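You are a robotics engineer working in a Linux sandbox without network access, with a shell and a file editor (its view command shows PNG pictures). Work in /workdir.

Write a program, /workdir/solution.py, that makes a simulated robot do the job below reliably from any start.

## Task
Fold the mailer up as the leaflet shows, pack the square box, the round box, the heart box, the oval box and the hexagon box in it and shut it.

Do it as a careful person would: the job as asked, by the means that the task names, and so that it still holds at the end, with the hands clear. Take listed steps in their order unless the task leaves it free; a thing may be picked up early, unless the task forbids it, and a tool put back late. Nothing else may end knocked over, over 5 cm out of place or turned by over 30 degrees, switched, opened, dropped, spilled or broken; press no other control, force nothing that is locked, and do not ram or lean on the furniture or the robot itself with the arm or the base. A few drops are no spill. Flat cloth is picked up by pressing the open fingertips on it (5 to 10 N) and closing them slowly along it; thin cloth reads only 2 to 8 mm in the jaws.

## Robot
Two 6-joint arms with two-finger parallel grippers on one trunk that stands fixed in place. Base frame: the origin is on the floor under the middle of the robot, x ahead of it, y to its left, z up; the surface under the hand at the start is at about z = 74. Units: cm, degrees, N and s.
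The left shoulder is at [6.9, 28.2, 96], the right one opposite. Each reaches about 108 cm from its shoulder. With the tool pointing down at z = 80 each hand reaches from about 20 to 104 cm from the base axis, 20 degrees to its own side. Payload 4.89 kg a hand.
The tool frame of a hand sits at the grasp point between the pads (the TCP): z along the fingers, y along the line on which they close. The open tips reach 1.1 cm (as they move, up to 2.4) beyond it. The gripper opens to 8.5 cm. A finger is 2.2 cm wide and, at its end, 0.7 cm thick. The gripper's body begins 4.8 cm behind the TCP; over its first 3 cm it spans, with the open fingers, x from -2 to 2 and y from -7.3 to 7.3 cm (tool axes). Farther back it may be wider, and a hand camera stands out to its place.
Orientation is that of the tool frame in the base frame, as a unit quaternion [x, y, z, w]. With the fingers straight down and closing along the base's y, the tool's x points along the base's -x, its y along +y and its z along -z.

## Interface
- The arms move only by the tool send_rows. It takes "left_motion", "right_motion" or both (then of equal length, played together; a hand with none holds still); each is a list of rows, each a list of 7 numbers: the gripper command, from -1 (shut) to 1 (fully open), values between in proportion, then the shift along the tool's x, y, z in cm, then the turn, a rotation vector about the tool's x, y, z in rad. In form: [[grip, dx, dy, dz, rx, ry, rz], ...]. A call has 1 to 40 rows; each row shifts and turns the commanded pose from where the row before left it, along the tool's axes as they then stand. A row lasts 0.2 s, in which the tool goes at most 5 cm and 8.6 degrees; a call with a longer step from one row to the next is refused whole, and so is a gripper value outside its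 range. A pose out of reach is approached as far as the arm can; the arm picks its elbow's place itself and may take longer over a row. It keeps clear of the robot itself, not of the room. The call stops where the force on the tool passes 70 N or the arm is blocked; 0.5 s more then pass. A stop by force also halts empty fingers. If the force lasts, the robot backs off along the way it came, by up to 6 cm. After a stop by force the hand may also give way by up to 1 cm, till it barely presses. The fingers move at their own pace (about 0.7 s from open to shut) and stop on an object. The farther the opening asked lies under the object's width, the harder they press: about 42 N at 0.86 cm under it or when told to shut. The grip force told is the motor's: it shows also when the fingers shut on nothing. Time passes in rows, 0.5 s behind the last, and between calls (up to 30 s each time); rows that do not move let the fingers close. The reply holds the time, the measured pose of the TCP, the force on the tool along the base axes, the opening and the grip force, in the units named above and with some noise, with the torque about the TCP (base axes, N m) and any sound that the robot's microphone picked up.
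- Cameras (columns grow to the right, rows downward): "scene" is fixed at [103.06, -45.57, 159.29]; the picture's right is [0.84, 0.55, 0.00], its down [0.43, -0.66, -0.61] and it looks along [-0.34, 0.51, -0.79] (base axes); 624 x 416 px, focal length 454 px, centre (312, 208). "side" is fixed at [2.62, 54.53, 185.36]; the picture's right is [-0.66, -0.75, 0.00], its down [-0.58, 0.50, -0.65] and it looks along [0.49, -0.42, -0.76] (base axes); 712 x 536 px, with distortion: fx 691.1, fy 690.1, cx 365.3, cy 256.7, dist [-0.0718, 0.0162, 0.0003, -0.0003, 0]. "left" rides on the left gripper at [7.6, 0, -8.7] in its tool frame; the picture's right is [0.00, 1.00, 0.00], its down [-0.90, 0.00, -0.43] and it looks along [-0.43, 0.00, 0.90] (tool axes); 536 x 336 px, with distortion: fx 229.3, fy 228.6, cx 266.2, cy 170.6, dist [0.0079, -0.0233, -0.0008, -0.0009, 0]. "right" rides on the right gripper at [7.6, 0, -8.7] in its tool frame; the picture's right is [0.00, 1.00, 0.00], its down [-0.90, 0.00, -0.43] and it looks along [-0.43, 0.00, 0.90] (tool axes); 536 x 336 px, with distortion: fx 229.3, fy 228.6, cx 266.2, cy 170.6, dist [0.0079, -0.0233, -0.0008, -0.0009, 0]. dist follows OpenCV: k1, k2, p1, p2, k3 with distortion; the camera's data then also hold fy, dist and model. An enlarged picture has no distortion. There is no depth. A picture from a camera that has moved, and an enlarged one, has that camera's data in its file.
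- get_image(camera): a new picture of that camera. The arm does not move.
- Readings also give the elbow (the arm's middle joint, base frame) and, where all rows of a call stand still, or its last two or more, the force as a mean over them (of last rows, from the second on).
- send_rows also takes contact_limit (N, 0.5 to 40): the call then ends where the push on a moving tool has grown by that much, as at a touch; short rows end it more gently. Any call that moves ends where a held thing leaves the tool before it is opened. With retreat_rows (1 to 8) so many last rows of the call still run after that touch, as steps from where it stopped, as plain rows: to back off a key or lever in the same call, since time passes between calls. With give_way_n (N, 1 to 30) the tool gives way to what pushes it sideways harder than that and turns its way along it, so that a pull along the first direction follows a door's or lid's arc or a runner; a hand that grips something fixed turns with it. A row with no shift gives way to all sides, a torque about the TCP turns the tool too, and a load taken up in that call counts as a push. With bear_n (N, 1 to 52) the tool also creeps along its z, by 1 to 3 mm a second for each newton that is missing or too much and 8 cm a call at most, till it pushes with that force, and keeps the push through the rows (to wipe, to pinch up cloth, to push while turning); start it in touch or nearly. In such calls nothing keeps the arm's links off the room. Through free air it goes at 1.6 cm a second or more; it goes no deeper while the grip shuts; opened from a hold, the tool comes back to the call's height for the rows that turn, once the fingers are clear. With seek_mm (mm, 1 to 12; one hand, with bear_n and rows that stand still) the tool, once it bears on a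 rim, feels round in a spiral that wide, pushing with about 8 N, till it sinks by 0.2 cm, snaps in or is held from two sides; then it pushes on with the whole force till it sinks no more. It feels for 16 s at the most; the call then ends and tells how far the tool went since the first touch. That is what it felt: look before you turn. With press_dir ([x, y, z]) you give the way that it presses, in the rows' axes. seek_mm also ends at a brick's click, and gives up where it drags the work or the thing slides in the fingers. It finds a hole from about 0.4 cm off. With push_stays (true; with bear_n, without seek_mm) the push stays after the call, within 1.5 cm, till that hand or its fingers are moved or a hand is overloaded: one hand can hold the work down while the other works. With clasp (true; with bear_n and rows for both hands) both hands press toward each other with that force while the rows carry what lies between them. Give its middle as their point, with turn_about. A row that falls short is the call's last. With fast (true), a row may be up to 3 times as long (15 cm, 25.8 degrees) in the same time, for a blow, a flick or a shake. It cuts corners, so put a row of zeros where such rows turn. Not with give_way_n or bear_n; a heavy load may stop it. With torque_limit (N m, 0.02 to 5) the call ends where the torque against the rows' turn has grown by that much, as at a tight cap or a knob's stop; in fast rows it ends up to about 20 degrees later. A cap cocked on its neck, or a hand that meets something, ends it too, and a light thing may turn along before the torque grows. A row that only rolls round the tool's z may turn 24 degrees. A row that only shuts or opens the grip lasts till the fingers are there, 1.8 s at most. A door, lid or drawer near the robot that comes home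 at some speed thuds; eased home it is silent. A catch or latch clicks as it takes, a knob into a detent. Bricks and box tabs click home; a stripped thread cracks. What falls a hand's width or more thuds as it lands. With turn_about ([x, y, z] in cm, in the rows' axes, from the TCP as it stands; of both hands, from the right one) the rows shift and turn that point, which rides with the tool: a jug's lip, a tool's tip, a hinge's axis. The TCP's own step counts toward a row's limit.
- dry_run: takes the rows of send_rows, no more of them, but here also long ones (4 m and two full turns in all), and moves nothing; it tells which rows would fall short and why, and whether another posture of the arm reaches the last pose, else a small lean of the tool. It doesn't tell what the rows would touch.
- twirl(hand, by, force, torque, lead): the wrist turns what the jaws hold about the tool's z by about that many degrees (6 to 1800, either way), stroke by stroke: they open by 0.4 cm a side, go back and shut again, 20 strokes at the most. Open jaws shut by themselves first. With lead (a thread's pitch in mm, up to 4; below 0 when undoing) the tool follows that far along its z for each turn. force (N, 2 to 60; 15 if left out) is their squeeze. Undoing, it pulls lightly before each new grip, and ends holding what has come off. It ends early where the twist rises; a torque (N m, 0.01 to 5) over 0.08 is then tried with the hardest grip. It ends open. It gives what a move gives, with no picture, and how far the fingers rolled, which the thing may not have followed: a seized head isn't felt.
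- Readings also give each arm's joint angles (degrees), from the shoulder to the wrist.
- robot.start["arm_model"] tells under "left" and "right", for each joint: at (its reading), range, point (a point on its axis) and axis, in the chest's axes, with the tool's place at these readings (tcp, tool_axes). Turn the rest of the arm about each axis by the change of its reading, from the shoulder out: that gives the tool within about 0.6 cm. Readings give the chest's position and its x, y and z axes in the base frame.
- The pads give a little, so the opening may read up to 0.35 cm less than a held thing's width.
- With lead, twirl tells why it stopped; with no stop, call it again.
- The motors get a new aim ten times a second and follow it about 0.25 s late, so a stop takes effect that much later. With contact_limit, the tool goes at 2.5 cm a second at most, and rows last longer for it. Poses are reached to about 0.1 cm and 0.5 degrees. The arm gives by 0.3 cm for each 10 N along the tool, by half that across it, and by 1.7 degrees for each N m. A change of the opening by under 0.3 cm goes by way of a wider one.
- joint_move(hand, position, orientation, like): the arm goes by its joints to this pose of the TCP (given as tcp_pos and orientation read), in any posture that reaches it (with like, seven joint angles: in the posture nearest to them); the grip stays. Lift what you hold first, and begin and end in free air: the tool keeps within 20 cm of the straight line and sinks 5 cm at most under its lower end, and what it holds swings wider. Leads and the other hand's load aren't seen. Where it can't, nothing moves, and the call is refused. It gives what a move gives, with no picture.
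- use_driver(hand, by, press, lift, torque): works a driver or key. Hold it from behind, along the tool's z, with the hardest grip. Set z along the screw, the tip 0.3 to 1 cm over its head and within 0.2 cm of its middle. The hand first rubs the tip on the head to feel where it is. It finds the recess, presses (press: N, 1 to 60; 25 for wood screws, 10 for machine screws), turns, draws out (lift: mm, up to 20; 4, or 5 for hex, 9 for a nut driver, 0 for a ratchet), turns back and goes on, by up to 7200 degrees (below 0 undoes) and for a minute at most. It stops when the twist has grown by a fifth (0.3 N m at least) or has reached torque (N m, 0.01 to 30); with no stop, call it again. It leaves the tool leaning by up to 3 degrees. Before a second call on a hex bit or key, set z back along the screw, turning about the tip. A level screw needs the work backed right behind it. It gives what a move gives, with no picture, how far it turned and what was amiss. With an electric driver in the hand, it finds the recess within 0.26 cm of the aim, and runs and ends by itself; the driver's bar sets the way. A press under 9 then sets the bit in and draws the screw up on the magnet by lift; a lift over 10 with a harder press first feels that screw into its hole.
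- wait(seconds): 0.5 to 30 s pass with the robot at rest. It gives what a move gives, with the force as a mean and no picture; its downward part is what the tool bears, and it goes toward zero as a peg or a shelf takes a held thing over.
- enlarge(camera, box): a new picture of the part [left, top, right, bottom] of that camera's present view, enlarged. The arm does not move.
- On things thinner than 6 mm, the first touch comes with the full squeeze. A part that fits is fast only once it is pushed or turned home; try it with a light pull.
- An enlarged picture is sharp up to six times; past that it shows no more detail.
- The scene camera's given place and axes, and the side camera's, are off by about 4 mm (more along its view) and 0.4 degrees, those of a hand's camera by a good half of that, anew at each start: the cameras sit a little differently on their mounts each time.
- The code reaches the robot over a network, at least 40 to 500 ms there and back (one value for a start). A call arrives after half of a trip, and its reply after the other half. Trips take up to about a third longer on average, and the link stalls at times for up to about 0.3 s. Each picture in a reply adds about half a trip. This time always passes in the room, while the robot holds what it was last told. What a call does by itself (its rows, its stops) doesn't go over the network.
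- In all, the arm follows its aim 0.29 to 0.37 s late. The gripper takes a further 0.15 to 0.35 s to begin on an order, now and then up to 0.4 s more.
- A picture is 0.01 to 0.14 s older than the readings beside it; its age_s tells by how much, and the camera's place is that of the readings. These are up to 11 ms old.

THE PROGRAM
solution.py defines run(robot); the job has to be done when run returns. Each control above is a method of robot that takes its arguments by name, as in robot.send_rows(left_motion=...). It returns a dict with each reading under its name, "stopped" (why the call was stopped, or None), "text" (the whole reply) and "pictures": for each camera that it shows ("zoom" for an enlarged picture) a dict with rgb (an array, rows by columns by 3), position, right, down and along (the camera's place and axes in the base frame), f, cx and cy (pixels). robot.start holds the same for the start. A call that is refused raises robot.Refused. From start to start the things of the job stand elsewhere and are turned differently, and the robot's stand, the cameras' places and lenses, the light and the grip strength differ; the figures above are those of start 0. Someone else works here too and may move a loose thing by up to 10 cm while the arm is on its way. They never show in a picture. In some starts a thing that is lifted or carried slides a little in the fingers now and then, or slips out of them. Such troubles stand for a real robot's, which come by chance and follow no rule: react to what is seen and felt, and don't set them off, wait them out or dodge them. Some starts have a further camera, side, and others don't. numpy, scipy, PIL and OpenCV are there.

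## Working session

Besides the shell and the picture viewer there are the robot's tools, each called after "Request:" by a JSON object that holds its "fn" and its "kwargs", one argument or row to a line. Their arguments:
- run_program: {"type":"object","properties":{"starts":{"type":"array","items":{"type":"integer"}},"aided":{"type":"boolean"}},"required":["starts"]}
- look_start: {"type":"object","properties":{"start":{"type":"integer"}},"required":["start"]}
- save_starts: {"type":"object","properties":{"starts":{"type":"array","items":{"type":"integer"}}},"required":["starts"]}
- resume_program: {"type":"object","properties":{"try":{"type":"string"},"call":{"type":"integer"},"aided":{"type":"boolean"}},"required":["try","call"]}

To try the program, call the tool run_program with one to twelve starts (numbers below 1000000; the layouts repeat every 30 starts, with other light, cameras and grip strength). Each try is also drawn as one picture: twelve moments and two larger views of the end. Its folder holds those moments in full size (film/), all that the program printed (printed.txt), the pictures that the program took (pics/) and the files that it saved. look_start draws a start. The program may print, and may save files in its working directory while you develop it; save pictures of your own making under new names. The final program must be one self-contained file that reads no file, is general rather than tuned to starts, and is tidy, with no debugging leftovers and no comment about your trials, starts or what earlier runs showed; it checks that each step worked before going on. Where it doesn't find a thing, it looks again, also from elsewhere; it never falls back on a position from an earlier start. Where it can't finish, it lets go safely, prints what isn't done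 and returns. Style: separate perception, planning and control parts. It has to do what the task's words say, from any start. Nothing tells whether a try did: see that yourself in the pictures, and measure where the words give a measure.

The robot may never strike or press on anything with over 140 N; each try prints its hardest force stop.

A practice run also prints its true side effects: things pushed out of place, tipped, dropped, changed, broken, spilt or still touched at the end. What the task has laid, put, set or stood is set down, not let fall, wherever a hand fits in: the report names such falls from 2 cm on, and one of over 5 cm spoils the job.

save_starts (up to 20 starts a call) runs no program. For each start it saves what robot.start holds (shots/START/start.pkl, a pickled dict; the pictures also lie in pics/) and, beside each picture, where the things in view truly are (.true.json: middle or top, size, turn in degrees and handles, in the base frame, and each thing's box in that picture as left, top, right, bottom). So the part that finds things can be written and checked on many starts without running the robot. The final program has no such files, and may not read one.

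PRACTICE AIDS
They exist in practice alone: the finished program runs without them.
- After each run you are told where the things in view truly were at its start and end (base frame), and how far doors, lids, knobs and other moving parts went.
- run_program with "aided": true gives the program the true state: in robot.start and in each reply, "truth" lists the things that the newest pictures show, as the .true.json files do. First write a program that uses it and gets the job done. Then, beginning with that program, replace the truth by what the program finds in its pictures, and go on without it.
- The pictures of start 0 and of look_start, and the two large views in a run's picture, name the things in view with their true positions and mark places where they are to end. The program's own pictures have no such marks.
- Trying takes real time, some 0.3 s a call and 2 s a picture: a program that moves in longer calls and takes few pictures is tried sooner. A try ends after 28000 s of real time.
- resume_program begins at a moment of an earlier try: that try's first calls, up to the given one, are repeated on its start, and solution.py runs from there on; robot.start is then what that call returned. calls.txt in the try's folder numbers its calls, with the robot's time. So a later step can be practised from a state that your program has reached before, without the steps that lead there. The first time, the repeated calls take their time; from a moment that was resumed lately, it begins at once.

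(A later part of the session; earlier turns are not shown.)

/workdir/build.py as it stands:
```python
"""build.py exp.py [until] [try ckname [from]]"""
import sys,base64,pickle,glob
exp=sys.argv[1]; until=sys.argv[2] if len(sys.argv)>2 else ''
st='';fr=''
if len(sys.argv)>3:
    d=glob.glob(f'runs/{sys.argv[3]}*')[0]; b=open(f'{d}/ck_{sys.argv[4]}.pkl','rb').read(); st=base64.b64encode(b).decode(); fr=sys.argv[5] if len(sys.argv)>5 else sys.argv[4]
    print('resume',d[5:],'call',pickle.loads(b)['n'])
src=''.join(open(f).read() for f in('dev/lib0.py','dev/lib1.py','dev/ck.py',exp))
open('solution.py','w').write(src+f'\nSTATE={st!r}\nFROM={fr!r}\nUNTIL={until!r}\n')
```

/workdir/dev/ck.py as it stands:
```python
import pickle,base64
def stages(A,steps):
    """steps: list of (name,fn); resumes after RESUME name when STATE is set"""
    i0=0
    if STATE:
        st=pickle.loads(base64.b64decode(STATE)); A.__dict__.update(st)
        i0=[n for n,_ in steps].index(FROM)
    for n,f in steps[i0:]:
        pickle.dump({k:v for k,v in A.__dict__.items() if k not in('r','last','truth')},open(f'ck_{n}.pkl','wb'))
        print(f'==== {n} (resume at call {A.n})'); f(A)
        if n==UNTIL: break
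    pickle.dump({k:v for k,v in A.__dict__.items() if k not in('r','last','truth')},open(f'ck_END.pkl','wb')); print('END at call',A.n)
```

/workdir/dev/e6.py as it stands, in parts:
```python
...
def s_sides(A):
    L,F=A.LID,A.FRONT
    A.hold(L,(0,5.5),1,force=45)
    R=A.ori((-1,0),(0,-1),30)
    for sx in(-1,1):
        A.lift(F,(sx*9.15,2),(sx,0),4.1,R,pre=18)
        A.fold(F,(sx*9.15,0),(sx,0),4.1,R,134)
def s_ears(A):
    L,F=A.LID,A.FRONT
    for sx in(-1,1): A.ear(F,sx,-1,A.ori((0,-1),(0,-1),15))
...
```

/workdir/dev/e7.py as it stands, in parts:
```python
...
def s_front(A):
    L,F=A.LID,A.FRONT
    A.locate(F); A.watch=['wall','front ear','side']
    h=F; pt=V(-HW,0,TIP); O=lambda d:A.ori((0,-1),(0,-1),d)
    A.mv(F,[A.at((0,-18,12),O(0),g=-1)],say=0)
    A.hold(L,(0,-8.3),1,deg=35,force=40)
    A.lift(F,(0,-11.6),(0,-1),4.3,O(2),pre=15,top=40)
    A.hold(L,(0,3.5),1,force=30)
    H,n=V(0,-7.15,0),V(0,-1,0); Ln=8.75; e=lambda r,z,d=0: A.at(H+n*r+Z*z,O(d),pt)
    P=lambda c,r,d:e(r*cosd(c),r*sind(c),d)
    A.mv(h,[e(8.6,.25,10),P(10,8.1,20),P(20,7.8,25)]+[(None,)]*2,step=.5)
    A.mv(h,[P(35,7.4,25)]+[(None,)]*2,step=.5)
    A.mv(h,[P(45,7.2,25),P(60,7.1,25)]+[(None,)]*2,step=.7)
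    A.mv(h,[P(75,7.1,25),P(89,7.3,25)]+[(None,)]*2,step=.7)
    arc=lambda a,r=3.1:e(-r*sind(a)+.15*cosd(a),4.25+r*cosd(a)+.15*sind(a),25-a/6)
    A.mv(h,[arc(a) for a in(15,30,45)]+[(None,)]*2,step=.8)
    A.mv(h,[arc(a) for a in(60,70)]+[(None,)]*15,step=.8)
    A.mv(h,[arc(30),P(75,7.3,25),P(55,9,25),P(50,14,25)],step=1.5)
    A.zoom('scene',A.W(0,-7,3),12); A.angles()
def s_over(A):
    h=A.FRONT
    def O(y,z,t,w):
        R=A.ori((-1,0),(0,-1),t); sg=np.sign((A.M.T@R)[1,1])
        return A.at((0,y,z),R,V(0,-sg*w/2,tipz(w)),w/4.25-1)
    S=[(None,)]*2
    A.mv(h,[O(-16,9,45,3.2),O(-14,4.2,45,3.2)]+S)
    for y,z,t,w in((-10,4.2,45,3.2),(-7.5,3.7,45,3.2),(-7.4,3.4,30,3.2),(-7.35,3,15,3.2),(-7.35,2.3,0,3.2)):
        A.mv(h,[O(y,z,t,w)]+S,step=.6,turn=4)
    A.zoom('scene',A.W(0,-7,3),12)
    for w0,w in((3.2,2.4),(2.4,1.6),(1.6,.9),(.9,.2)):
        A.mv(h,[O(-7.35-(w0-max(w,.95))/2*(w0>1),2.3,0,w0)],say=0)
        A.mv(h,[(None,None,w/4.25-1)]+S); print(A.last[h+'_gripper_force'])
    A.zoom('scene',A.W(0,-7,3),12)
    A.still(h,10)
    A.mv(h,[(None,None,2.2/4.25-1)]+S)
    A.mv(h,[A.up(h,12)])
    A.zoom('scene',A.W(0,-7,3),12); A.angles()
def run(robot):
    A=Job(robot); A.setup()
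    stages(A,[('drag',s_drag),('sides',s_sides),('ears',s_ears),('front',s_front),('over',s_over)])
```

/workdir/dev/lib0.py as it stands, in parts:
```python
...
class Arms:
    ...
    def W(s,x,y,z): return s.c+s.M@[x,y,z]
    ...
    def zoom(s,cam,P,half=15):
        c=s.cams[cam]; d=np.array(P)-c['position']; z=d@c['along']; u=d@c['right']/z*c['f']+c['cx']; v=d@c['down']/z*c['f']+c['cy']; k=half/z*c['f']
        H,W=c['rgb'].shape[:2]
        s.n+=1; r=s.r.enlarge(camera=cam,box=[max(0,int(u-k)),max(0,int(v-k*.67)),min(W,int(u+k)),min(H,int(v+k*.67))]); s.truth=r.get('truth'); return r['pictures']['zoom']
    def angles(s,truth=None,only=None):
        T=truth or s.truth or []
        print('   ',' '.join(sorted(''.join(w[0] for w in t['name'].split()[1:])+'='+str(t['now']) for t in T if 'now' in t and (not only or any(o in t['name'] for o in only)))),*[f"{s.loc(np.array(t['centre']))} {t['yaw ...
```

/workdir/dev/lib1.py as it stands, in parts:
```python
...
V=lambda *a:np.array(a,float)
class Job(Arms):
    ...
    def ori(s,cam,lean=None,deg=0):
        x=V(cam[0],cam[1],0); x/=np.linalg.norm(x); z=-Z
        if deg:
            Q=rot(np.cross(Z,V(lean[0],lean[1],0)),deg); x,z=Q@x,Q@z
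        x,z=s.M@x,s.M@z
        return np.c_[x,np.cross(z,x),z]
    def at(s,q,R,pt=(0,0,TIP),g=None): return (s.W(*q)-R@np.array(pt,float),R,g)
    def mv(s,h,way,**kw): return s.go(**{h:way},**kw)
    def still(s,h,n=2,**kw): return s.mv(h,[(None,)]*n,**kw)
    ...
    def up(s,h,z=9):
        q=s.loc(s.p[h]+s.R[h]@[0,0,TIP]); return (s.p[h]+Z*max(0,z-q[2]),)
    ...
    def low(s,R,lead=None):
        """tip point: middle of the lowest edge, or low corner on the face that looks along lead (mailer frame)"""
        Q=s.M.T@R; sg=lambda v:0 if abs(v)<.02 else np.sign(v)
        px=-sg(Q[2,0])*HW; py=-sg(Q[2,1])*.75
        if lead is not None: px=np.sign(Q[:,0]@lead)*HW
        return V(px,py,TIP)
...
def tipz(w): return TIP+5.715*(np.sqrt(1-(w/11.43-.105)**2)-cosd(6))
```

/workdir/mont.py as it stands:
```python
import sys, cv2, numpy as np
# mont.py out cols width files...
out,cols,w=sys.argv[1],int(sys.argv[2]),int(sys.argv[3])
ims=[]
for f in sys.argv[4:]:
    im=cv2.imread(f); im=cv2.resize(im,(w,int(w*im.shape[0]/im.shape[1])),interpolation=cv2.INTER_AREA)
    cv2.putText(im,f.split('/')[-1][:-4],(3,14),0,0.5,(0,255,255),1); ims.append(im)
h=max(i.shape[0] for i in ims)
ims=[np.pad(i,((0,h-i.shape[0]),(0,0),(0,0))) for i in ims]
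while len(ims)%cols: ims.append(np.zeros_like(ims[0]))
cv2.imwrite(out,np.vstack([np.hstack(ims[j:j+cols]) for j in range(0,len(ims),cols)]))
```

Request:
{"fn": "run_program", "kwargs": {
  "starts": [5],
  "aided": true
}}

```text
start 5: the program ran to its end; ended at 237 s after 99 calls; force stops 0; side effects: mailer is still touched; picture: runs/020_start5/film.png
truly, at the start (base frame, cm): mailer middle [73.7, -2.5, 74.1], turned 0.0 degrees; square box middle [66.2, -36.5, 75.5], turned -59.0 degrees; mailer inside top [73.7, -2.3, 74.3], turned 0.0 degrees; round box middle [92.2, 17.1, 75.5], turned 73.0 degrees; heart box middle [89.2, -29.6, 75.3], turned 21.0 degrees; oval box middle [83.8, 35.6, 75.4], turned -90.0 degrees; hexagon box middle [74.8, -29.4, 75.5], turned 115.0 degrees; mailer left lid wing middle [63.5, 15.7, 74.1], turned to 0.0 degrees (shut 90.0, open 0.0); mailer lid flap middle [73.7, 23.7, 74.1], turned to 0.0 degrees (shut 90.0, open 0.0); mailer lid middle [73.7, 15.5, 74.1], turned to 0.0 degrees (shut 90.0, open 0.0); mailer left back ear middle [62.5, 6.7, 74.1], turned to 0.0 degrees (shut 90.0, open 0.0); mailer inner wall middle [73.7, -16.4, 74.1], turned to 0.0 degrees (shut 90.0, open 0.0); mailer wall top middle [73.7, -14.1, 74.1], turned to -0.0 degrees (shut 90.0, open 0.0); mailer back wall middle [73.7, 6.8, 74.1], turned to -0.0 degrees (shut 90.0, open 0.0); mailer front wall middle [73.7, -11.7, 74.1], turned to -0.0 degrees (shut 90.0, open 0.0); mailer left front ear middle [62.5, -11.8, 74.1], turned to -0.0 degrees (shut 90.0, open 0.0)
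truly, at the end (base frame, cm): mailer middle [70.9, -7.3, 74.1], turned 0.0 degrees; square box middle [66.2, -36.5, 75.5], turned -59.0 degrees; mailer inside top [70.9, -7.2, 74.3], turned 0.0 degrees; round box middle [92.2, 17.1, 75.5], turned 73.0 degrees; heart box middle [89.2, -29.6, 75.3], turned 21.0 degrees; oval box middle [83.8, 35.6, 75.4], turned -90.0 degrees; hexagon box middle [74.8, -29.4, 75.5], turned 115.0 degrees; mailer back wall middle [70.9, 1.9, 74.2], turned to 0.1 degrees (shut 90.0, open 0.0); mailer left back ear middle [64.0, -0.1, 76.3], turned to 80.6 degrees (shut 90.0, open 0.0); mailer right back ear middle [77.9, -0.1, 76.3], turned to 79.5 degrees (shut 90.0, open 0.0); mailer inner wall middle [70.8, -15.2, 79.1], turned to 37.6 degrees (shut 90.0, open 0.0); mailer left side middle [61.6, -7.3, 76.2], turned to 87.4 degrees (shut 90.0, open 0.0); mailer right side middle [80.1, -7.4, 76.2], turned to 86.8 degrees (shut 90.0, open 0.0); mailer wall top middle [70.8, -17.0, 77.7], turned to 56.8 degrees (shut 90.0, open 0.0); mailer front wall middle [70.8, -15.8, 75.7], turned to 50.5 degrees (shut 90.0, open 0.0); mailer left front ear middle [64.2, -14.3, 76.3], turned to 84.7 degrees (shut 90.0, open 0.0)
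truly, parts that move: mailer left lid wing turns from 90 (shut) to 0 (open) degrees: 0 at the start, 0 to 0.2 on the way, 0.2 at the end; mailer lid flap turns from 90 (shut) to 0 (open) degrees: 0 at the start, 0 to 0.2 on the way, 0.2 at the end; mailer lid turns from 90 (shut) to 0 (open) degrees: 0 at the start, -0.2 to 0 on the way, -0 at the end; mailer left back ear turns from 90 (shut) to 0 (open) degrees: 0 at the start, -31.5 to 140.7 on the way, 80.6 at the end; mailer inner wall turns from 90 (shut) to 0 (open) degrees: 0 at the start, -0.2 to 67.9 on the way, 37.6 at the end; mailer wall top turns from 90 (shut) to 0 (open) degrees: -0 at the start, -0 to 98.1 on the way, 56.8 at the end; mailer back wall turns from 90 (shut) to 0 (open) degrees: -0 at the start, -0.1 to 0.5 on the way, 0.1 at the end; mailer front wall turns from 90 (shut) to 0 (open) degrees: -0 at the start, -0 to 90.8 on the way, 50.5 at the end
-0.7  0.2] o=3.21 
    bw=0.2 fw=39.4 iw=12.6 ls=81.6 rfe=79.8 rs=80.8 wt=34.3 [-0.1  0.1  0.1] 0.0 0
[81] t=211.3 r p=[ -0.01 -10.76   7.04] err=[-0.01 -0.24  0.06] re=0.2 F=[-0.7 -0.8  0.9] o=3.21 
    bw=0.2 fw=58.4 iw=15.7 lfe=82.1 rfe=81.7 rs=80.4 wt=47.0 [-0.1  0.1  0.1] 0.0 0
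[82] t=213.5 r p=[-0.   -8.21  6.69] err=[-0.   -0.19  0.21] re=0.2 F=[-0.59 -2.2   3.  ] o=3.24 
    bw=0.2 fw=80.9 iw=16.8 lfe=87.6 rfe=87.5 rs=80.4 wt=46.7 [-0.1  0.1  0.1] 0.0 0
[83] t=215.6 r p=[-0.04 -7.42  6.5 ] err=[-0.04 -0.24  0.28] re=0.3 F=[ 1.   -0.59  6.  ] o=3.24 
    bw=0.2 fw=82.7 iw=22.9 lfe=88.3 rfe=88.4 rs=80.7 wt=59.2 [-0.1  0.1  0.1] 0.0 0
[84] t=217.6 r p=[-0.03 -6.57  6.  ] err=[-0.03 -0.16  0.33] re=0.3 F=[-1.4   0.39  6.2 ] o=3.24 
    bw=0.2 fw=86.6 iw=29.3 lfe=92.7 rfe=92.7 rs=85.4 wt=72.4 [-0.1  0.1  0.1] 0.0 0
[85] t=219.6 r p=[-0.03 -5.91  4.98] err=[-0.03 -0.16  0.35] re=0.3 F=[-0.5  0.5  5.4] o=3.2 
    bw=0.2 fw=90.8 iw=27.9 lfe=93.1 rfe=93.1 rs=90.6 wt=97.9 [-0.1  0.1  0.1] 0.0 0
[88] t=222.6 r p=[-0.01 -6.12  4.75] err=[-0.01  0.03  0.12] re=0.4 F=[1.36 7.11 2.  ] o=2.49 
    bw=0.2 fw=88.5 iw=40.6 lfe=89.5 rfe=89.5 rs=90.6 wt=98.0 [-0.1  0.1  0.1] 0.0 0
3.7
[90] t=225.4 r p=[-0.06 -6.47  4.68] err=[-0.06  0.08 -0.01] re=0.5 F=[3.46 7.72 0.5 ] o=1.74 
    bw=0.2 fw=88.4 iw=58.4 lfe=89.5 rfe=89.5 rs=90.6 wt=97.8 [-0.1  0.1  0.1] 0.0 0
5.3
[91] ['stopped in row 1 (right hand): the held thing left the tool; the commanded pose is now the measured one']
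[92] t=228.5 r p=[-0.03 -6.58  4.7 ] err=[ 0.05 -0.04  0.03] re=0.5 F=[-0.8 -0.1  4.2] o=1.69 
    bw=0.1 fw=88.4 iw=65.4 lfe=89.5 rfe=89.5 rs=90.5 wt=93.5 [0.  0.  0.1] 0.0 0
38.8
[94] t=230.9 r p=[ 0.02 -6.78  4.79] err=[0.02 0.12 0.07] re=0.9 F=[0.08 3.9  1.7 ] o=1.66 
    bw=0.5 fw=88.4 iw=66.4 lfe=89.5 ls=90.5 rfe=89.5 wt=92.8 [ 0.  -0.2  0.2] 0.0 0
39.0
[96] t=233.9 r p=[ 0.03 -6.8   4.81] err=[0.03 0.1  0.09] re=0.9 F=[-0.62  3.5   1.4 ] o=1.66 
    bw=0.5 fw=88.4 iw=67.9 lfe=89.5 ls=90.5 rfe=89.5 wt=91.8 [ 0.  -0.2  0.2] 0.0 1
[97] t=235.6 r p=[ 0.05 -6.82  4.82] err=[0.05 0.08 0.1 ] re=0.2 F=[-0.01  2.4   2.4 ] o=2.24 
    bw=0.0 fw=87.3 iw=57.3 lfe=89.4 ls=90.4 rfe=89.4 wt=88.6 [ 0.  -0.5  0.1] 0.0 0
[98] t=237.0 r p=[ 0.02 -7.05 14.31] err=[ 0.02 -0.15 -0.08] re=0.3 F=[-0.5 -0.7  0.9] o=2.2 
    bw=0.1 fw=50.5 iw=37.6 lfe=84.7 ls=87.4 rs=86.8 wt=56.8 [ 0.  -0.5  0.1] 0.0 0
    bw=0.1 fw=50.5 iw=37.6 lbe=80.7 lfe=84.7 ls=87.4 rbe=79.5 rs=86.8 wt=56.8 [ 0.  -0.5  0.1] 0.0 0
END at call 99
```

```bash
cd /workdir; cat runs/020_start5/printed.txt | sed -n 13,75p | cut -c1-150;  python3 mont.py pics/m.png 2 800 runs/020_start5/pics/*_zoom.png
```

```text
==== sides (resume at call 6)
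hold 3 [-3.3  0.3 38.8] [-0.04  4.59  0.69]
   down 1 -0.38666666666666666 [ 4.81 -0.29] 0.7
   in 0 [ 3.8  -0.39] [ 4.06 -0.28] [8.8 3.4]
   in 1 [ 3.61 -0.39] [ 4.03 -0.28] [14.9  4. ]
[17] t=34.4 r p=[-13.3    2.41   4.84] err=[-0.53 -0.    0.17] re=0.7 F=[-14.6  -2.2   5.2] o=0.0 
    lbe=0.5 lfe=0.0 ls=39.5 rbe=0.2 rs=0.2 [0.2 0.  0.1] 0.0 0
   top [3.08 2.36]
[18] t=36.0 r p=[-14.86   2.36   2.69] err=[-0.01 -0.05  0.02] re=0.3 F=[0.  0.1 0.8] o=0.0 
    lbe=0.5 lfe=0.0 ls=15.6 rbe=0.2 rs=0.2 [0.2 0.  0.1] 0.0 0
[20] t=43.4 r p=[-7.13 -0.52  4.35] err=[-0.13  0.03  0.49] re=0.5 F=[-5.3  1.4  8.5] o=0.0 
    lbe=-27.9 lfe=-27.9 ls=146.4 rbe=0.2 rs=0.2 [0.2 0.  0.1] 0.0 0
[21] t=51.6 r p=[-7.08 -0.53  4.31] err=[-0.08  0.02  0.45] re=0.5 F=[-5.1  0.9  8.1] o=0.0 
    lbe=-31.5 lfe=-31.5 ls=147.3 rbe=0.2 rs=0.2 [0.2 0.  0.1] 0.0 0
[22] t=54.0 r p=[-13.    -0.64   8.53] err=[ 0.01 -0.09 -0.01] re=0.2 F=[-0.3  0.6 -0.3] o=0.0 
    lbe=-14.6 lfe=-14.6 ls=87.3 rbe=0.2 rs=0.2 [0.2 0.  0.1] 0.0 0
   down 2 -0.5333333333333333 [ 4.88 -0.08] 5.7
   in 0 [ 3.8  -0.53] [ 4.24 -0.08] [7.  4.7]
   in 1 [ 3.55 -0.51] [ 4.21 -0.04] [14.4  2.8]
[29] t=67.7 r p=[13.21  2.28  5.24] err=[ 0.51 -0.13  0.69] re=1.0 F=[13.5 -0.1  6.6] o=0.0 
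    lbe=-14.6 ls=87.2 rbe=0.4 rfe=0.0 rs=43.2 [ 0.  -0.1  0.1] 0.0 0
   top [3.01 2.75]
[30] t=69.3 r p=[14.83  2.37  2.89] err=[-0.02 -0.04  0.22] re=0.3 F=[ 0.  -0.4 -0.4] o=0.0 
    lbe=-14.6 ls=87.2 rbe=0.4 rfe=0.0 rs=17.8 [ 0.  -0.1  0.1] 0.0 0
[32] t=76.5 r p=[ 7.24 -0.69  4.51] err=[ 0.24 -0.14  0.65] re=0.6 F=[6.6 0.8 8.2] o=0.0 
    lbe=-14.6 ls=87.2 rbe=-23.7 rfe=-23.7 rs=144.9 [ 0.  -0.1  0.1] 0.0 0
[33] t=84.7 r p=[ 7.18 -0.7   4.45] err=[ 0.18 -0.15  0.59] re=0.5 F=[5.4 1.4 7.8] o=0.0 
    lbe=-14.6 ls=87.2 rbe=-27.9 rfe=-27.9 rs=146.4 [ 0.  -0.1  0.1] 0.0 0
[34] t=87.1 r p=[13.01 -0.51  8.68] err=[0.   0.04 0.14] re=0.2 F=[-0.5 -0.1  0.6] o=0.0 
    lbe=-14.6 ls=87.2 rbe=-12.7 rfe=-12.8 rs=86.7 [ 0.  -0.1  0.1] 0.0 0
==== ears (resume at call 34)
[36] t=99.2 r p=[-6.33 -5.86  4.05] err=[-0.02 -0.07  0.13] re=0.1 F=[-0.4  0.   0.3] o=0.0 
    lbe=-14.6 lfe=139.7 ls=83.8 rbe=-12.7 rs=86.7 [ 0.  -0.1  0.1] 0.0 0
[37] t=102.0 r p=[ -7.23 -10.34  11.14] err=[-0.02 -0.11  0.22] re=0.2 F=[ 0.1  0.2 -0.4] o=0.0 
    lbe=-14.6 lfe=80.2 ls=83.5 rbe=-12.7 rs=86.7 [ 0.  -0.1  0.1] 0.0 0
[39] t=112.8 r p=[ 6.27 -5.92  3.99] err=[-0.04 -0.13  0.07] re=0.1 F=[-0.6 -0.5 -0.1] o=0.0 
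    lbe=-14.6 ls=83.5 rbe=-12.6 rfe=139.2 rs=82.9 [ 0.  -0.1  0.1] 0.0 0
[40] t=115.6 r p=[  7.16 -10.31  10.96] err=[-0.05 -0.08  0.04] re=0.2 F=[ 0.1 -0.8  1.1] o=0.0 
    lbe=-14.6 ls=83.5 rbe=-12.6 rfe=79.8 rs=82.9 [ 0.  -0.1  0.1] 0.0 0
hold 2 [-1.9 -0.1 17.8] [ 0.07 -2.06  0.71]
[47] t=134.7 l p=[-6.44  5.8   3.8 ] err=[-0.13  0.01 -0.12] re=0.2 F=[-0.2  0.  -0.8] o=0.0 
    lbe=140.7 lfe=80.1 ls=83.4 rfe=79.8 rs=82.9 [-0.1  0.   0.1] 0.0 0
[48] t=137.5 l p=[-7.18 10.27 10.79] err=[ 0.03  0.04 -0.13] re=0.2 F=[ 0.6 -0.6 -0.1] o=0.0 
    lbe=80.8 lfe=80.1 ls=82.9 rfe=79.8 rs=82.9 [-0.1  0.   0.1] 0.0 0
[50] t=148.3 l p=[6.19 5.83 3.87] err=[-0.12  0.04 -0.05] re=0.2 F=[-0.5  0.4  0. ] o=0.0 
    lfe=80.1 ls=82.9 rbe=138.8 rfe=79.8 rs=82.2 [-0.1  0.   0.1] 0.0 0
[51] t=151.2 l p=[ 7.18 10.2  10.82] err=[-0.03 -0.03 -0.1 ] re=0.2 F=[ 0.4 -0.5 -0.1] o=0.0 
    lfe=80.1 ls=82.9 rbe=79.6 rfe=79.8 rs=81.6 [-0.1  0.   0.1] 0.0 0
    bw=-0.0 iw=0.0 l=-0.0 lbe=80.8 rbe=79.6 rfe=79.8 rlw=0.2 rs=81.6 wt=0.0 [-0.2  0.   0.2] 0.0 0
==== front (resume at call 53)
located [70.9 -6.8 74. ] -0.3200848237816416
hold 3 [-2.3   0.79 36.2 ] [ 0.07 -9.17  0.85]
   down 0 -0.2 [5.12 0.05] 4.3
   in 0 [ 4.  -0.2] [4.3  0.06] [4.61 4.1 ]
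   in 1 [ 3.6 -0.2] [4.29 0.06] [15.41  4.7 ]
[65] t=174.2 r p=[ -0.1  -16.01   5.18] err=[-0.1  -0.69  0.39] re=0.8 F=[ -0.62 -15.1    7.9 ] o=0.01 
    fw=0.3 iw=24.4 lfe=80.1 ls=82.9 rfe=79.7 rs=81.6 wt=17.4 [0.  0.  0.2] 0.0 0
   top [3.26 2.81]
[66] t=176.7 r p=[ -0.08 -17.57   2.61] err=[-0.08  0.01  0.06] re=0.1 F=[ 0.2  0.5 -0.2] o=0.01 
    fw=0.3 iw=6.6 lfe=80.1 ls=82.9 rfe=79.7 rs=81.6 wt=2.4 [0.  0.  0.2] 0.0 0
hold 3 [ 1.5  -0.49 28.  ] [-0.01  2.61  0.71]
[72] t=187.6 r p=[ -0.02 -16.87   4.62] err=[-0.02 -0.38  0.25] re=0.5 F=[-1.76 -6.61  2.1 ] o=0.01 
    bw=0.2 fw=5.6 iw=18.9 ls=82.9 rfe=79.7 rs=81.6 wt=13.5 [-0.1  0.1  0.1] 0.0 0
```

View /workdir/pics/m.png

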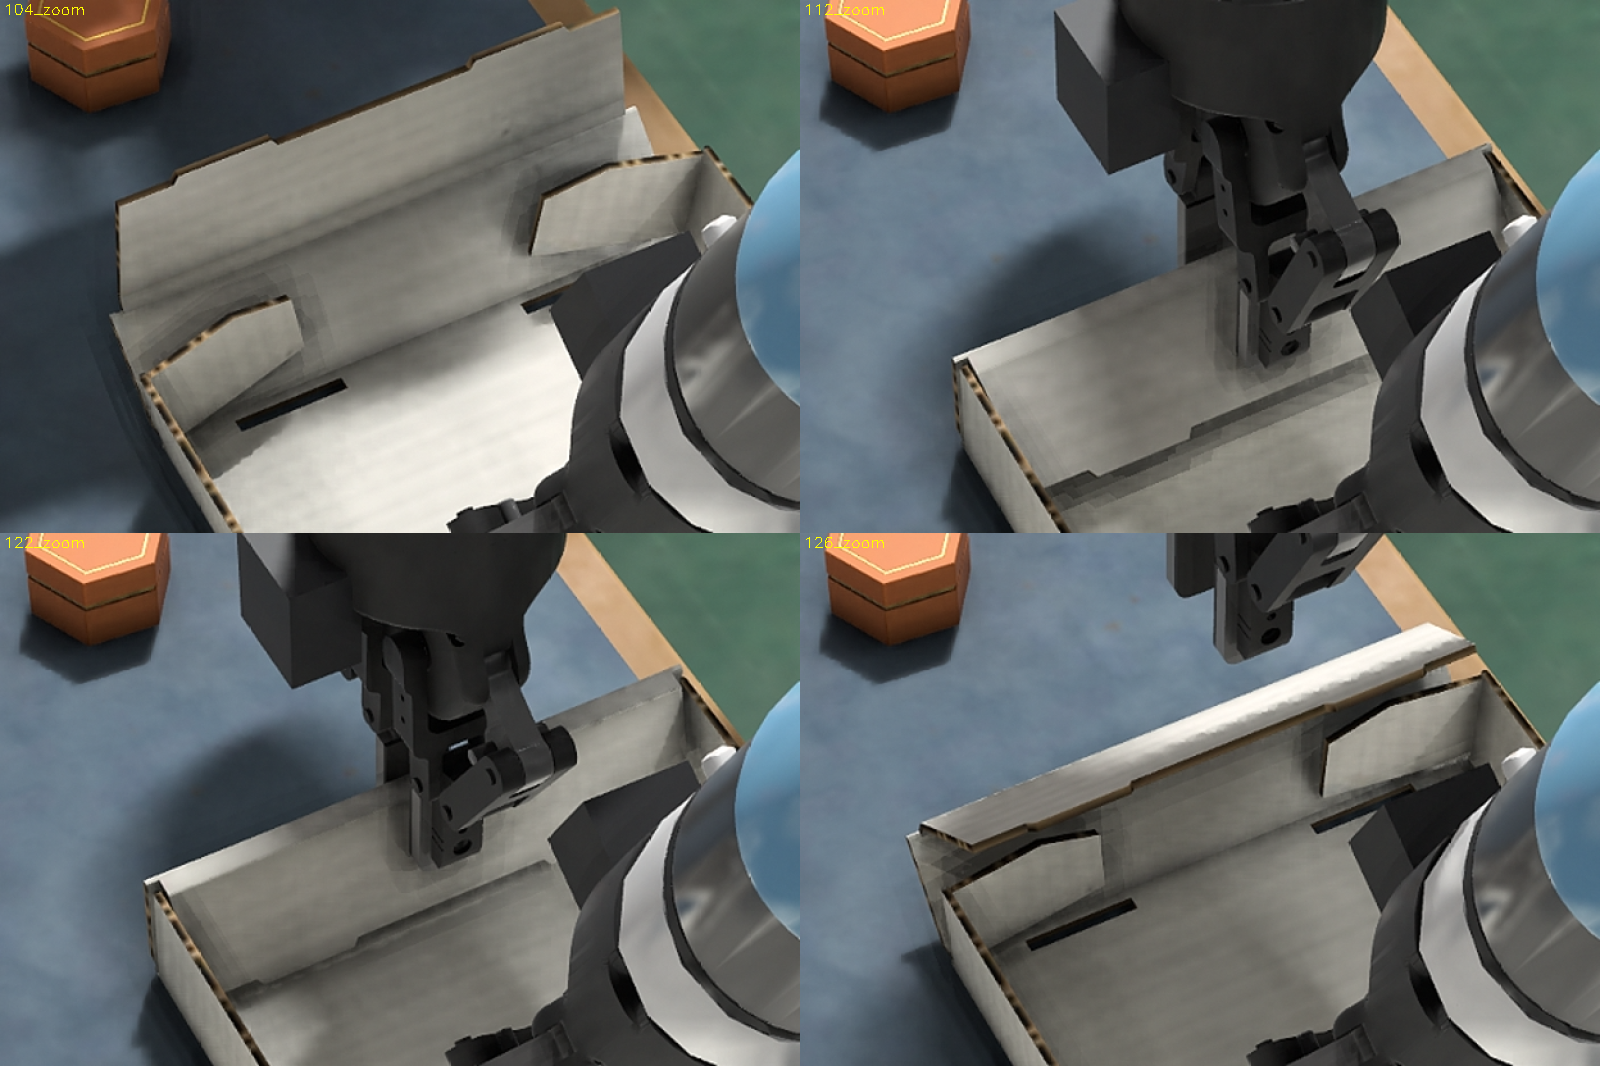

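```bash
cd /workdir; python3 - <<'EOF'
s=open('dev/e7.py').read()
i=s.index("    A.zoom('scene',A.W(0,-7,3),12)\n    for w0,w"); j=s.index("def run(")
s=s[:i]+'''    A.zoom('scene',A.W(0,-7,3),12)
    A.mv(h,[O(-7.7,2.3,0,3.2)[:2]+(2.5/4.25-1,)]+S)
    A.mv(h,[O(-7.35,1.1,0,2.5)]+S,step=.4)
def s_click(A):
    h=A.FRONT;S=[(None,)]*2
    def O(y,z,t,w):
        R=A.ori((-1,0),(0,-1),t); sg=np.sign((A.M.T@R)[1,1])
        return A.at((0,y,z),R,V(0,-sg*w/2,tipz(w)),w/4.25-1)
    A.mv(h,[O(-7.35,1.0,0,2.0)[:2]+(-1,)]+S+S); print(A.last[h+'_gripper_force'])
    for k in range(4):
        w=A.last[h+'_opening']
        A.mv(h,[O(-7.35,1.0,0 if k<2 else 8,w)[:2]+(-1,)]+S+S); print(A.last[h+'_gripper_force'])
    A.zoom('scene',A.W(0,-7,3),12)
    A.mv(h,[O(-7.35,1.0,0,A.last[h+'_opening'])[:2]+(-1,)]+S+S)
    A.still(h,10)
    A.mv(h,[(None,None,2.2/4.25-1)]+S)
    A.mv(h,[A.up(h,12)])
    A.zoom('scene',A.W(0,-7,3),12); A.angles()
'''+s[j:]
s=s.replace("('over',s_over)]","('over',s_over),('click',s_click)]")
open('dev/e7.py','w').write(s)
EOF
python3 build.py dev/e7.py - 020 over
```

```text
resume 020_start5 call 79
```

Request:
{"fn": "resume_program", "kwargs": {
  "try": "020_start5",
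  "call": 79,
  "aided": true
}}

```text
start 5: the program ran to its end; ended at 240 s after 20 calls; force stops 0; side effects: mailer is still touched; picture: runs/021_start5/film.png
truly, at the start (base frame, cm): mailer middle [73.7, -2.5, 74.1], turned 0.0 degrees; square box middle [66.2, -36.5, 75.5], turned -59.0 degrees; mailer inside top [73.7, -2.3, 74.3], turned 0.0 degrees; round box middle [92.2, 17.1, 75.5], turned 73.0 degrees; heart box middle [89.2, -29.6, 75.3], turned 21.0 degrees; oval box middle [83.8, 35.6, 75.4], turned -90.0 degrees; hexagon box middle [74.8, -29.4, 75.5], turned 115.0 degrees; mailer left lid wing middle [63.5, 15.7, 74.1], turned to 0.0 degrees (shut 90.0, open 0.0); mailer lid flap middle [73.7, 23.7, 74.1], turned to 0.0 degrees (shut 90.0, open 0.0); mailer lid middle [73.7, 15.5, 74.1], turned to 0.0 degrees (shut 90.0, open 0.0); mailer left back ear middle [62.5, 6.7, 74.1], turned to 0.0 degrees (shut 90.0, open 0.0); mailer inner wall middle [73.7, -16.4, 74.1], turned to 0.0 degrees (shut 90.0, open 0.0); mailer wall top middle [73.7, -14.1, 74.1], turned to -0.0 degrees (shut 90.0, open 0.0); mailer back wall middle [73.7, 6.8, 74.1], turned to -0.0 degrees (shut 90.0, open 0.0); mailer front wall middle [73.7, -11.7, 74.1], turned to -0.0 degrees (shut 90.0, open 0.0); mailer left front ear middle [62.5, -11.8, 74.1], turned to -0.0 degrees (shut 90.0, open 0.0)
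truly, at the end (base frame, cm): mailer middle [71.0, -7.3, 74.1], turned -1.0 degrees; square box middle [66.2, -36.5, 75.5], turned -59.0 degrees; mailer inside top [71.0, -7.1, 74.3], turned -1.0 degrees; round box middle [92.2, 17.1, 75.5], turned 73.0 degrees; heart box middle [89.2, -29.6, 75.3], turned 21.0 degrees; oval box middle [83.8, 35.6, 75.4], turned -90.0 degrees; hexagon box middle [74.8, -29.4, 75.5], turned 115.0 degrees; mailer back wall middle [71.1, 2.0, 74.2], turned to 0.1 degrees (shut 90.0, open 0.0); mailer left back ear middle [64.2, 0.0, 76.3], turned to 81.5 degrees (shut 90.0, open 0.0); mailer right back ear middle [78.1, -0.1, 76.3], turned to 79.3 degrees (shut 90.0, open 0.0); mailer inner wall middle [70.9, -15.1, 78.9], turned to 70.4 degrees (shut 90.0, open 0.0); mailer left side middle [61.8, -7.2, 76.2], turned to 87.5 degrees (shut 90.0, open 0.0); mailer right side middle [80.3, -7.4, 76.2], turned to 86.8 degrees (shut 90.0, open 0.0); mailer wall top middle [70.9, -16.9, 77.8], turned to 34.5 degrees (shut 90.0, open 0.0); mailer front wall middle [70.9, -15.7, 75.8], turned to 52.9 degrees (shut 90.0, open 0.0); mailer left front ear middle [64.2, -14.2, 76.3], turned to 85.2 degrees (shut 90.0, open 0.0)
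truly, parts that move: mailer left lid wing turns from 90 (shut) to 0 (open) degrees: 0 at the start, 0 to 0.2 on the way, 0.2 at the end; mailer lid flap turns from 90 (shut) to 0 (open) degrees: 0 at the start, 0 to 0.2 on the way, 0.2 at the end; mailer lid turns from 90 (shut) to 0 (open) degrees: 0 at the start, -0.2 to 0 on the way, -0 at the end; mailer left back ear turns from 90 (shut) to 0 (open) degrees: 0 at the start, -33.5 to 142.5 on the way, 81.5 at the end; mailer inner wall turns from 90 (shut) to 0 (open) degrees: 0 at the start, -0.2 to 119.7 on the way, 70.4 at the end; mailer wall top turns from 90 (shut) to 0 (open) degrees: -0 at the start, -0 to 62.2 on the way, 34.5 at the end; mailer back wall turns from 90 (shut) to 0 (open) degrees: -0 at the start, -0.6 to 0.3 on the way, 0.1 at the end; mailer front wall turns from 90 (shut) to 0 (open) degrees: -0 at the start, -0 to 92.6 on the way, 52.9 at the end
2.3 iw=42.2 lfe=102.9 ls=80.6 rfe=103.1 wt=47.6 [0.1 0.1 0.1] 0.0 0
[85] t=217.8 r p=[-0.09 -5.85  5.08] err=[-0.09 -0.1   0.45] re=0.2 F=[-2.    0.69  7.5 ] o=3.35 
    bw=0.2 fw=88.0 iw=82.8 lfe=90.3 ls=85.5 rfe=90.3 wt=58.6 [0.1 0.1 0.1] 0.0 0
[87] t=219.6 r p=[-0.12 -6.17  4.96] err=[-0.12 -0.07  0.33] re=0.5 F=[-1.11  0.99  1.8 ] o=2.42 ['stopped in row 3 (right hand): the held thing left the tool; the commanded pose is now the measured one']
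    bw=0.1 fw=86.9 iw=88.5 lfe=89.2 ls=86.1 rfe=89.2 wt=56.0 [0.1 0.1 0.1] 0.0 0
[88] t=221.6 r p=[ 0.13 -6.05  3.65] err=[0.13 0.05 0.17] re=0.4 F=[-1.1   0.69  3.6 ] o=2.57 
    bw=0.1 fw=88.0 iw=94.4 lfe=89.3 ls=86.2 rfe=89.3 wt=59.1 [0.1 0.1 0.1] 0.0 0
==== click (resume at call 88)
[89] t=223.4 r p=[ 0.12 -6.51  3.55] err=[ 0.12 -0.16  0.14] re=0.3 F=[ 0.32 -3.3   2.2 ] o=0.93 
    bw=0.0 fw=90.5 iw=117.4 lfe=89.8 ls=87.6 rfe=89.8 wt=62.2 [0.1 0.3 0.1] 0.0 0
33.7
[90] t=225.5 r p=[ 0.13 -6.84  3.54] err=[0.13 0.05 0.12] re=0.6 F=[-0.81  1.7   3.7 ] o=0.93 
    bw=0.0 fw=90.5 iw=117.6 lfe=89.8 ls=87.6 rfe=89.8 wt=62.0 [0.1 0.  0.2] 0.0 0
34.1
[91] t=227.3 r p=[ 0.12 -6.85  3.53] err=[0.12 0.04 0.11] re=0.5 F=[1.38 2.71 6.1 ] o=0.93 
    bw=0.0 fw=90.5 iw=117.6 lfe=89.8 ls=87.6 rfe=89.8 wt=62.0 [0.1 0.  0.1] 0.0 0
33.8
[92] t=229.1 r p=[ 0.13 -7.11  3.54] err=[0.13 0.12 0.08] re=2.0 F=[0.37 5.3  1.8 ] o=1.07 
    bw=-0.6 fw=90.4 iw=119.7 lfe=89.8 ls=87.6 rfe=89.8 wt=57.6 [ 0.1 -0.1  0.4] 0.0 2
39.3
[93] t=230.9 r p=[ 0.13 -7.13  3.54] err=[0.13 0.03 0.07] re=1.9 F=[-0.63  4.5   2.9 ] o=1.07 
    bw=-0.6 fw=90.4 iw=119.7 lfe=89.8 ls=87.6 rfe=89.8 wt=57.4 [ 0.1 -0.1  0.4] -1.0 2
39.4
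[95] t=233.0 r p=[ 0.13 -6.87  3.53] err=[ 0.13 -0.05  0.11] re=0.4 F=[ 1.31 -0.89  6.7 ] o=0.94 
    bw=0.0 fw=90.5 iw=118.7 lfe=89.9 ls=87.6 rfe=89.9 wt=60.8 [ 0.1 -0.1  0.1] -1.0 0
[96] t=235.8 r p=[ 0.11 -6.87  3.52] err=[ 0.11 -0.05  0.1 ] re=0.4 F=[ 1.5  -0.39  6.2 ] o=0.94 
    bw=0.0 fw=90.5 iw=118.7 lfe=89.9 ls=87.6 rfe=89.9 wt=60.8 [ 0.1 -0.1  0.1] -1.0 0
[97] t=238.4 r p=[ 0.1  -6.84  3.6 ] err=[ 0.1  -0.02  0.18] re=0.5 F=[0.49 2.3  1.3 ] o=2.23 
    bw=0.0 fw=89.1 iw=110.9 lfe=89.4 ls=87.6 rfe=89.4 wt=55.0 [ 0.1 -0.1  0.1] -1.0 0
[98] t=239.9 r p=[-0.   -7.03 14.3 ] err=[-0.   -0.22 -0.09] re=0.2 F=[-0.7  0.4  0.1] o=2.2 
    bw=0.1 fw=52.9 iw=70.4 lfe=85.2 ls=87.5 rs=86.8 wt=34.5 [ 0.1 -0.5  0.1] -1.0 0
    bw=0.1 fw=52.9 iw=70.4 lbe=81.5 lfe=85.2 ls=87.5 rbe=79.3 rs=86.8 wt=34.5 [ 0.1 -0.5  0.1] -1.0 0
END at call 99
```

```bash
cd /workdir; head -16 runs/021_start5/printed.txt | cut -c1-150; sed -n 73,92p runs/020_start5/printed.txt | cut -c1-150;  python3 mont.py pics/m.png 2 800 runs/021_start5/pics/*_zoom.png
```

```text
==== over (resume at call 79)
[80] t=206.2 r p=[ -0.11 -14.64   7.14] err=[-0.11 -0.12  0.16] re=0.2 F=[-0.5 -0.4  0.5] o=3.2 
    bw=0.2 fw=51.3 iw=8.0 lfe=79.6 ls=80.6 rs=80.9 wt=21.8 [-0.   0.1  0.1] 0.0 0
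[81] t=208.8 r p=[ -0.08 -10.65   7.14] err=[-0.08 -0.13  0.16] re=0.2 F=[ 0.4 -0.4 -0.6] o=3.2 
    bw=0.2 fw=74.5 iw=8.0 lfe=85.9 ls=80.3 rfe=86.0 wt=23.9 [-0.   0.1  0.1] 0.0 0
[82] t=211.0 r p=[-0.12 -8.24  6.65] err=[-0.12 -0.22  0.17] re=0.3 F=[ 1.41 -1.89  0.4 ] o=3.2 
    bw=0.2 fw=91.2 iw=10.7 lfe=94.6 ls=80.3 rfe=94.6 wt=31.4 [-0.   0.1  0.1] 0.0 0
[83] t=213.0 r p=[-0.11 -7.43  6.52] err=[-0.11 -0.25  0.3 ] re=0.3 F=[-0.09 -1.4   5.8 ] o=3.26 
    bw=0.2 fw=92.6 iw=16.3 lfe=104.4 ls=80.1 rfe=104.7 wt=48.9 [-0.   0.1  0.1] 0.0 0
[84] t=215.0 r p=[-0.11 -6.54  6.44] err=[-0.11 -0.13  0.77] re=0.8 F=[-2.8  -0.22 14.  ] o=3.32 
    bw=0.2 fw=92.3 iw=42.2 lfe=102.9 ls=80.6 rfe=103.1 wt=47.6 [0.1 0.1 0.1] 0.0 0
[85] t=217.8 r p=[-0.09 -5.85  5.08] err=[-0.09 -0.1   0.45] re=0.2 F=[-2.    0.69  7.5 ] o=3.35 
    bw=0.2 fw=88.0 iw=82.8 lfe=90.3 ls=85.5 rfe=90.3 wt=58.6 [0.1 0.1 0.1] 0.0 0
[87] t=219.6 r p=[-0.12 -6.17  4.96] err=[-0.12 -0.07  0.33] re=0.5 F=[-1.11  0.99  1.8 ] o=2.42 ['stopped in row 3 (right hand): the held thing left 
    bw=0.1 fw=86.9 iw=88.5 lfe=89.2 ls=86.1 rfe=89.2 wt=56.0 [0.1 0.1 0.1] 0.0 0
[88] t=221.6 r p=[ 0.13 -6.05  3.65] err=[0.13 0.05 0.17] re=0.4 F=[-1.1   0.69  3.6 ] o=2.57 
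hold 3 [ 1.5  -0.49 28.  ] [-0.01  2.61  0.71]
[72] t=187.6 r p=[ -0.02 -16.87   4.62] err=[-0.02 -0.38  0.25] re=0.5 F=[-1.76 -6.61  2.1 ] o=0.01 
    bw=0.2 fw=5.6 iw=18.9 ls=82.9 rfe=79.7 rs=81.6 wt=13.5 [-0.1  0.1  0.1] 0.0 0
[73] t=189.8 r p=[ -0.03 -15.5    6.13] err=[-0.03 -0.28  0.18] re=0.5 F=[ 1.24 -6.29  2.  ] o=0.01 
    bw=0.2 fw=9.5 iw=27.1 ls=82.9 rfe=79.7 rs=81.6 wt=25.7 [-0.1  0.1  0.1] 0.0 0
[74] t=192.0 r p=[ -0.03 -13.02   7.99] err=[-0.03 -0.31  0.14] re=0.4 F=[ 0.32 -3.2   1.3 ] o=0.01 
    bw=0.2 fw=27.0 iw=27.3 ls=82.9 rfe=79.7 rs=81.6 wt=37.8 [-0.1  0.1  0.1] 0.0 0
[75] t=194.4 r p=[-0.02 -9.42  9.17] err=[-0.02 -0.14  0.17] re=0.4 F=[ 1.11 -2.19  2.1 ] o=0.01 
    bw=0.2 fw=57.3 iw=24.7 lfe=82.2 rfe=81.6 rs=80.9 wt=39.3 [-0.1  0.1  0.1] 0.0 0
[76] t=196.8 r p=[ 0.04 -6.96  8.75] err=[ 0.04 -0.13  0.25] re=0.2 F=[ 1.21 -1.09  3.2 ] o=0.01 
    bw=0.2 fw=71.4 iw=25.9 lfe=85.6 rfe=85.3 rs=80.8 wt=47.7 [-0.1  0.1  0.1] 0.0 0
[77] t=201.2 r p=[ 0.   -6.    7.75] err=[ 0.   -0.09  0.23] re=0.4 F=[ 1.1  -0.79  2.5 ] o=0.01 
    bw=0.2 fw=72.9 iw=25.9 lfe=85.9 rfe=85.7 rs=80.8 wt=64.6 [-0.1  0.1  0.1] 0.0 0
[78] t=204.4 r p=[ -0.07 -18.35  12.52] err=[-0.07 -0.19  0.09] re=0.3 F=[-0.9   0.69  0.2 ] o=0.01 
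    bw=0.2 fw=39.4 iw=12.6 lfe=80.2 ls=81.6 rs=80.8 wt=34.3 [-0.1  0.1  0.1] 0.0 0
    bw=0.2 fw=39.4 iw=12.6 lbe=80.7 lfe=80.2 ls=81.6 rbe=79.6 rs=80.8 wt=34.3 [-0.1  0.1  0.1] 0.0 0
==== over (resume at call 79)
[80] t=208.7 r p=[  0.   -14.7    7.13] err=[ 0.   -0.18  0.15] re=0.2 F=[ 0.6 -0.7  0.2] o=3.21 
    bw=0.2 fw=39.4 iw=12.6 ls=81.6 rfe=79.8 rs=80.8 wt=34.3 [-0.1  0.1  0.1] 0.0 0
[81] t=211.3 r p=[ -0.01 -10.76   7.04] err=[-0.01 -0.24  0.06] re=0.2 F=[-0.7 -0.8  0.9] o=3.21 
```

View /workdir/pics/m.png

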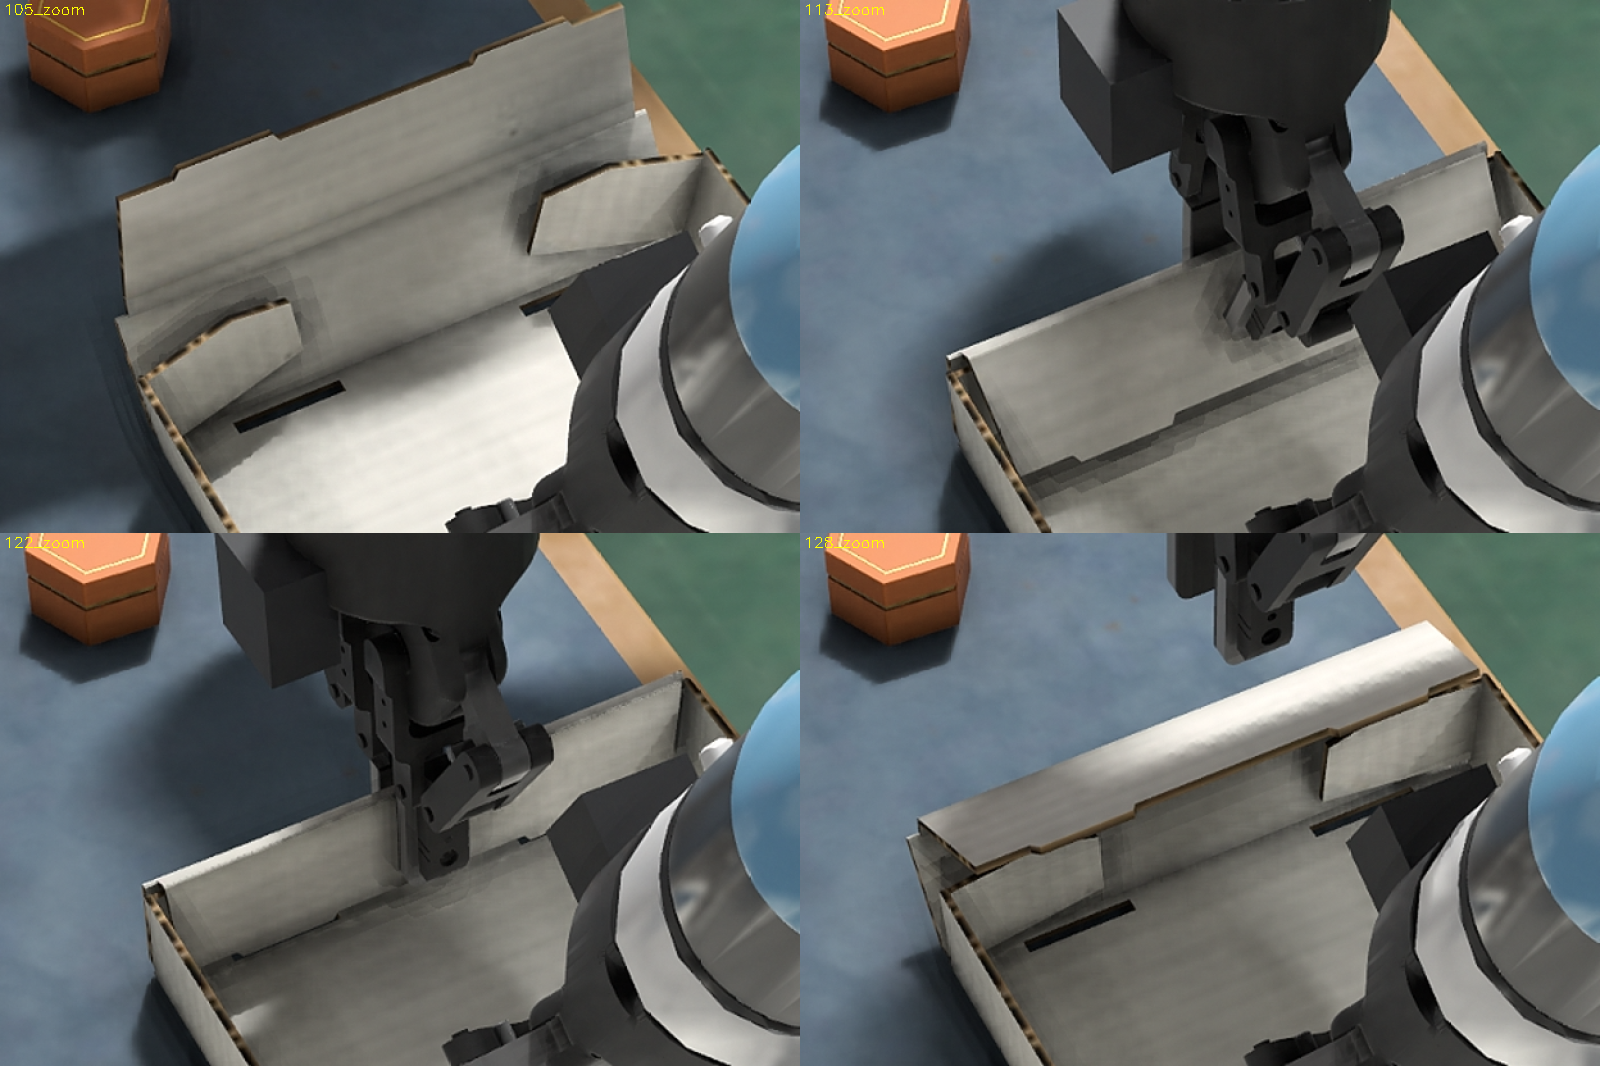

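```bash
cd /workdir; python3 - <<'EOF'
s=open('dev/e7.py').read()
i=s.index("    A.mv(h,[O(-7.7,2.3,0,3.2)[:2]"); j=s.index("def run(")
s=s[:i]+'''    A.mv(h,[O(-7.7,2.3,0,3.2)],say=0);A.mv(h,[(None,None,2.5/4.25-1)])
    A.mv(h,[O(-7.35,1.2,0,2.5)]+S,step=.4)
def s_click(A):
    h=A.FRONT;S=[(None,)]*2
    def O(y,z,t,w):
        R=A.ori((-1,0),(0,-1),t); sg=np.sign((A.M.T@R)[1,1])
        return A.at((0,y,z),R,V(0,-sg*w/2,tipz(w)),w/4.25-1)
    A.mv(h,[O(-7.35,1.1,0,1.6)[:2]],say=0); A.mv(h,[(None,None,-1)]); print(A.last[h+'_gripper_force'])
    for k in range(4):
        w=A.last[h+'_opening']
        A.mv(h,[O(-7.35,1.1,0 if k<2 or w<1.05 else 8,w)[:2]+(-1,)]+S+S); print(A.last[h+'_gripper_force'])
        if A.last[h+'_opening']<1.05: break
    A.zoom('scene',A.W(0,-7,3),12)
    for z in(.7,.3,-.1):
        A.mv(h,[O(-7.35,z,0,A.last[h+'_opening'])[:2]+(-1,)]+S+S,step=.3)
    A.zoom('scene',A.W(0,-7,3),12)
    A.mv(h,[(None,None,2.2/4.25-1)]+S)
    A.mv(h,[A.up(h,12)])
    A.zoom('scene',A.W(0,-7,3),12); A.angles()
'''+s[j:]
s=s.replace("""    H,n=V(0,-7.15,0),V(0,-1,0); Ln=8.75""","""    R=A.ori((-1,0),(0,-1),30)
    for sx in(-1,1):
        q=lambda x,z:A.at((sx*x,-1,z),R,A.low(R,V(-sx,0,0)))
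        A.mv(h,[A.up(h),q(11,9),q(11,2.8)],say=0); A.mv(h,[q(9.0,2.8)]+[(None,)]*4,step=.5); A.mv(h,[q(11,2.8),q(11,9)])
    A.mv(h,[A.at((0,-16.6,9),O(0),pt),A.at((0,-16.6,.25),O(0),pt)],say=0)
    H,n=V(0,-7.15,0),V(0,-1,0); Ln=8.75""")
open('dev/e7.py','w').write(s)
EOF
python3 build.py dev/e7.py - 020 front
```

```text
resume 020_start5 call 53
```

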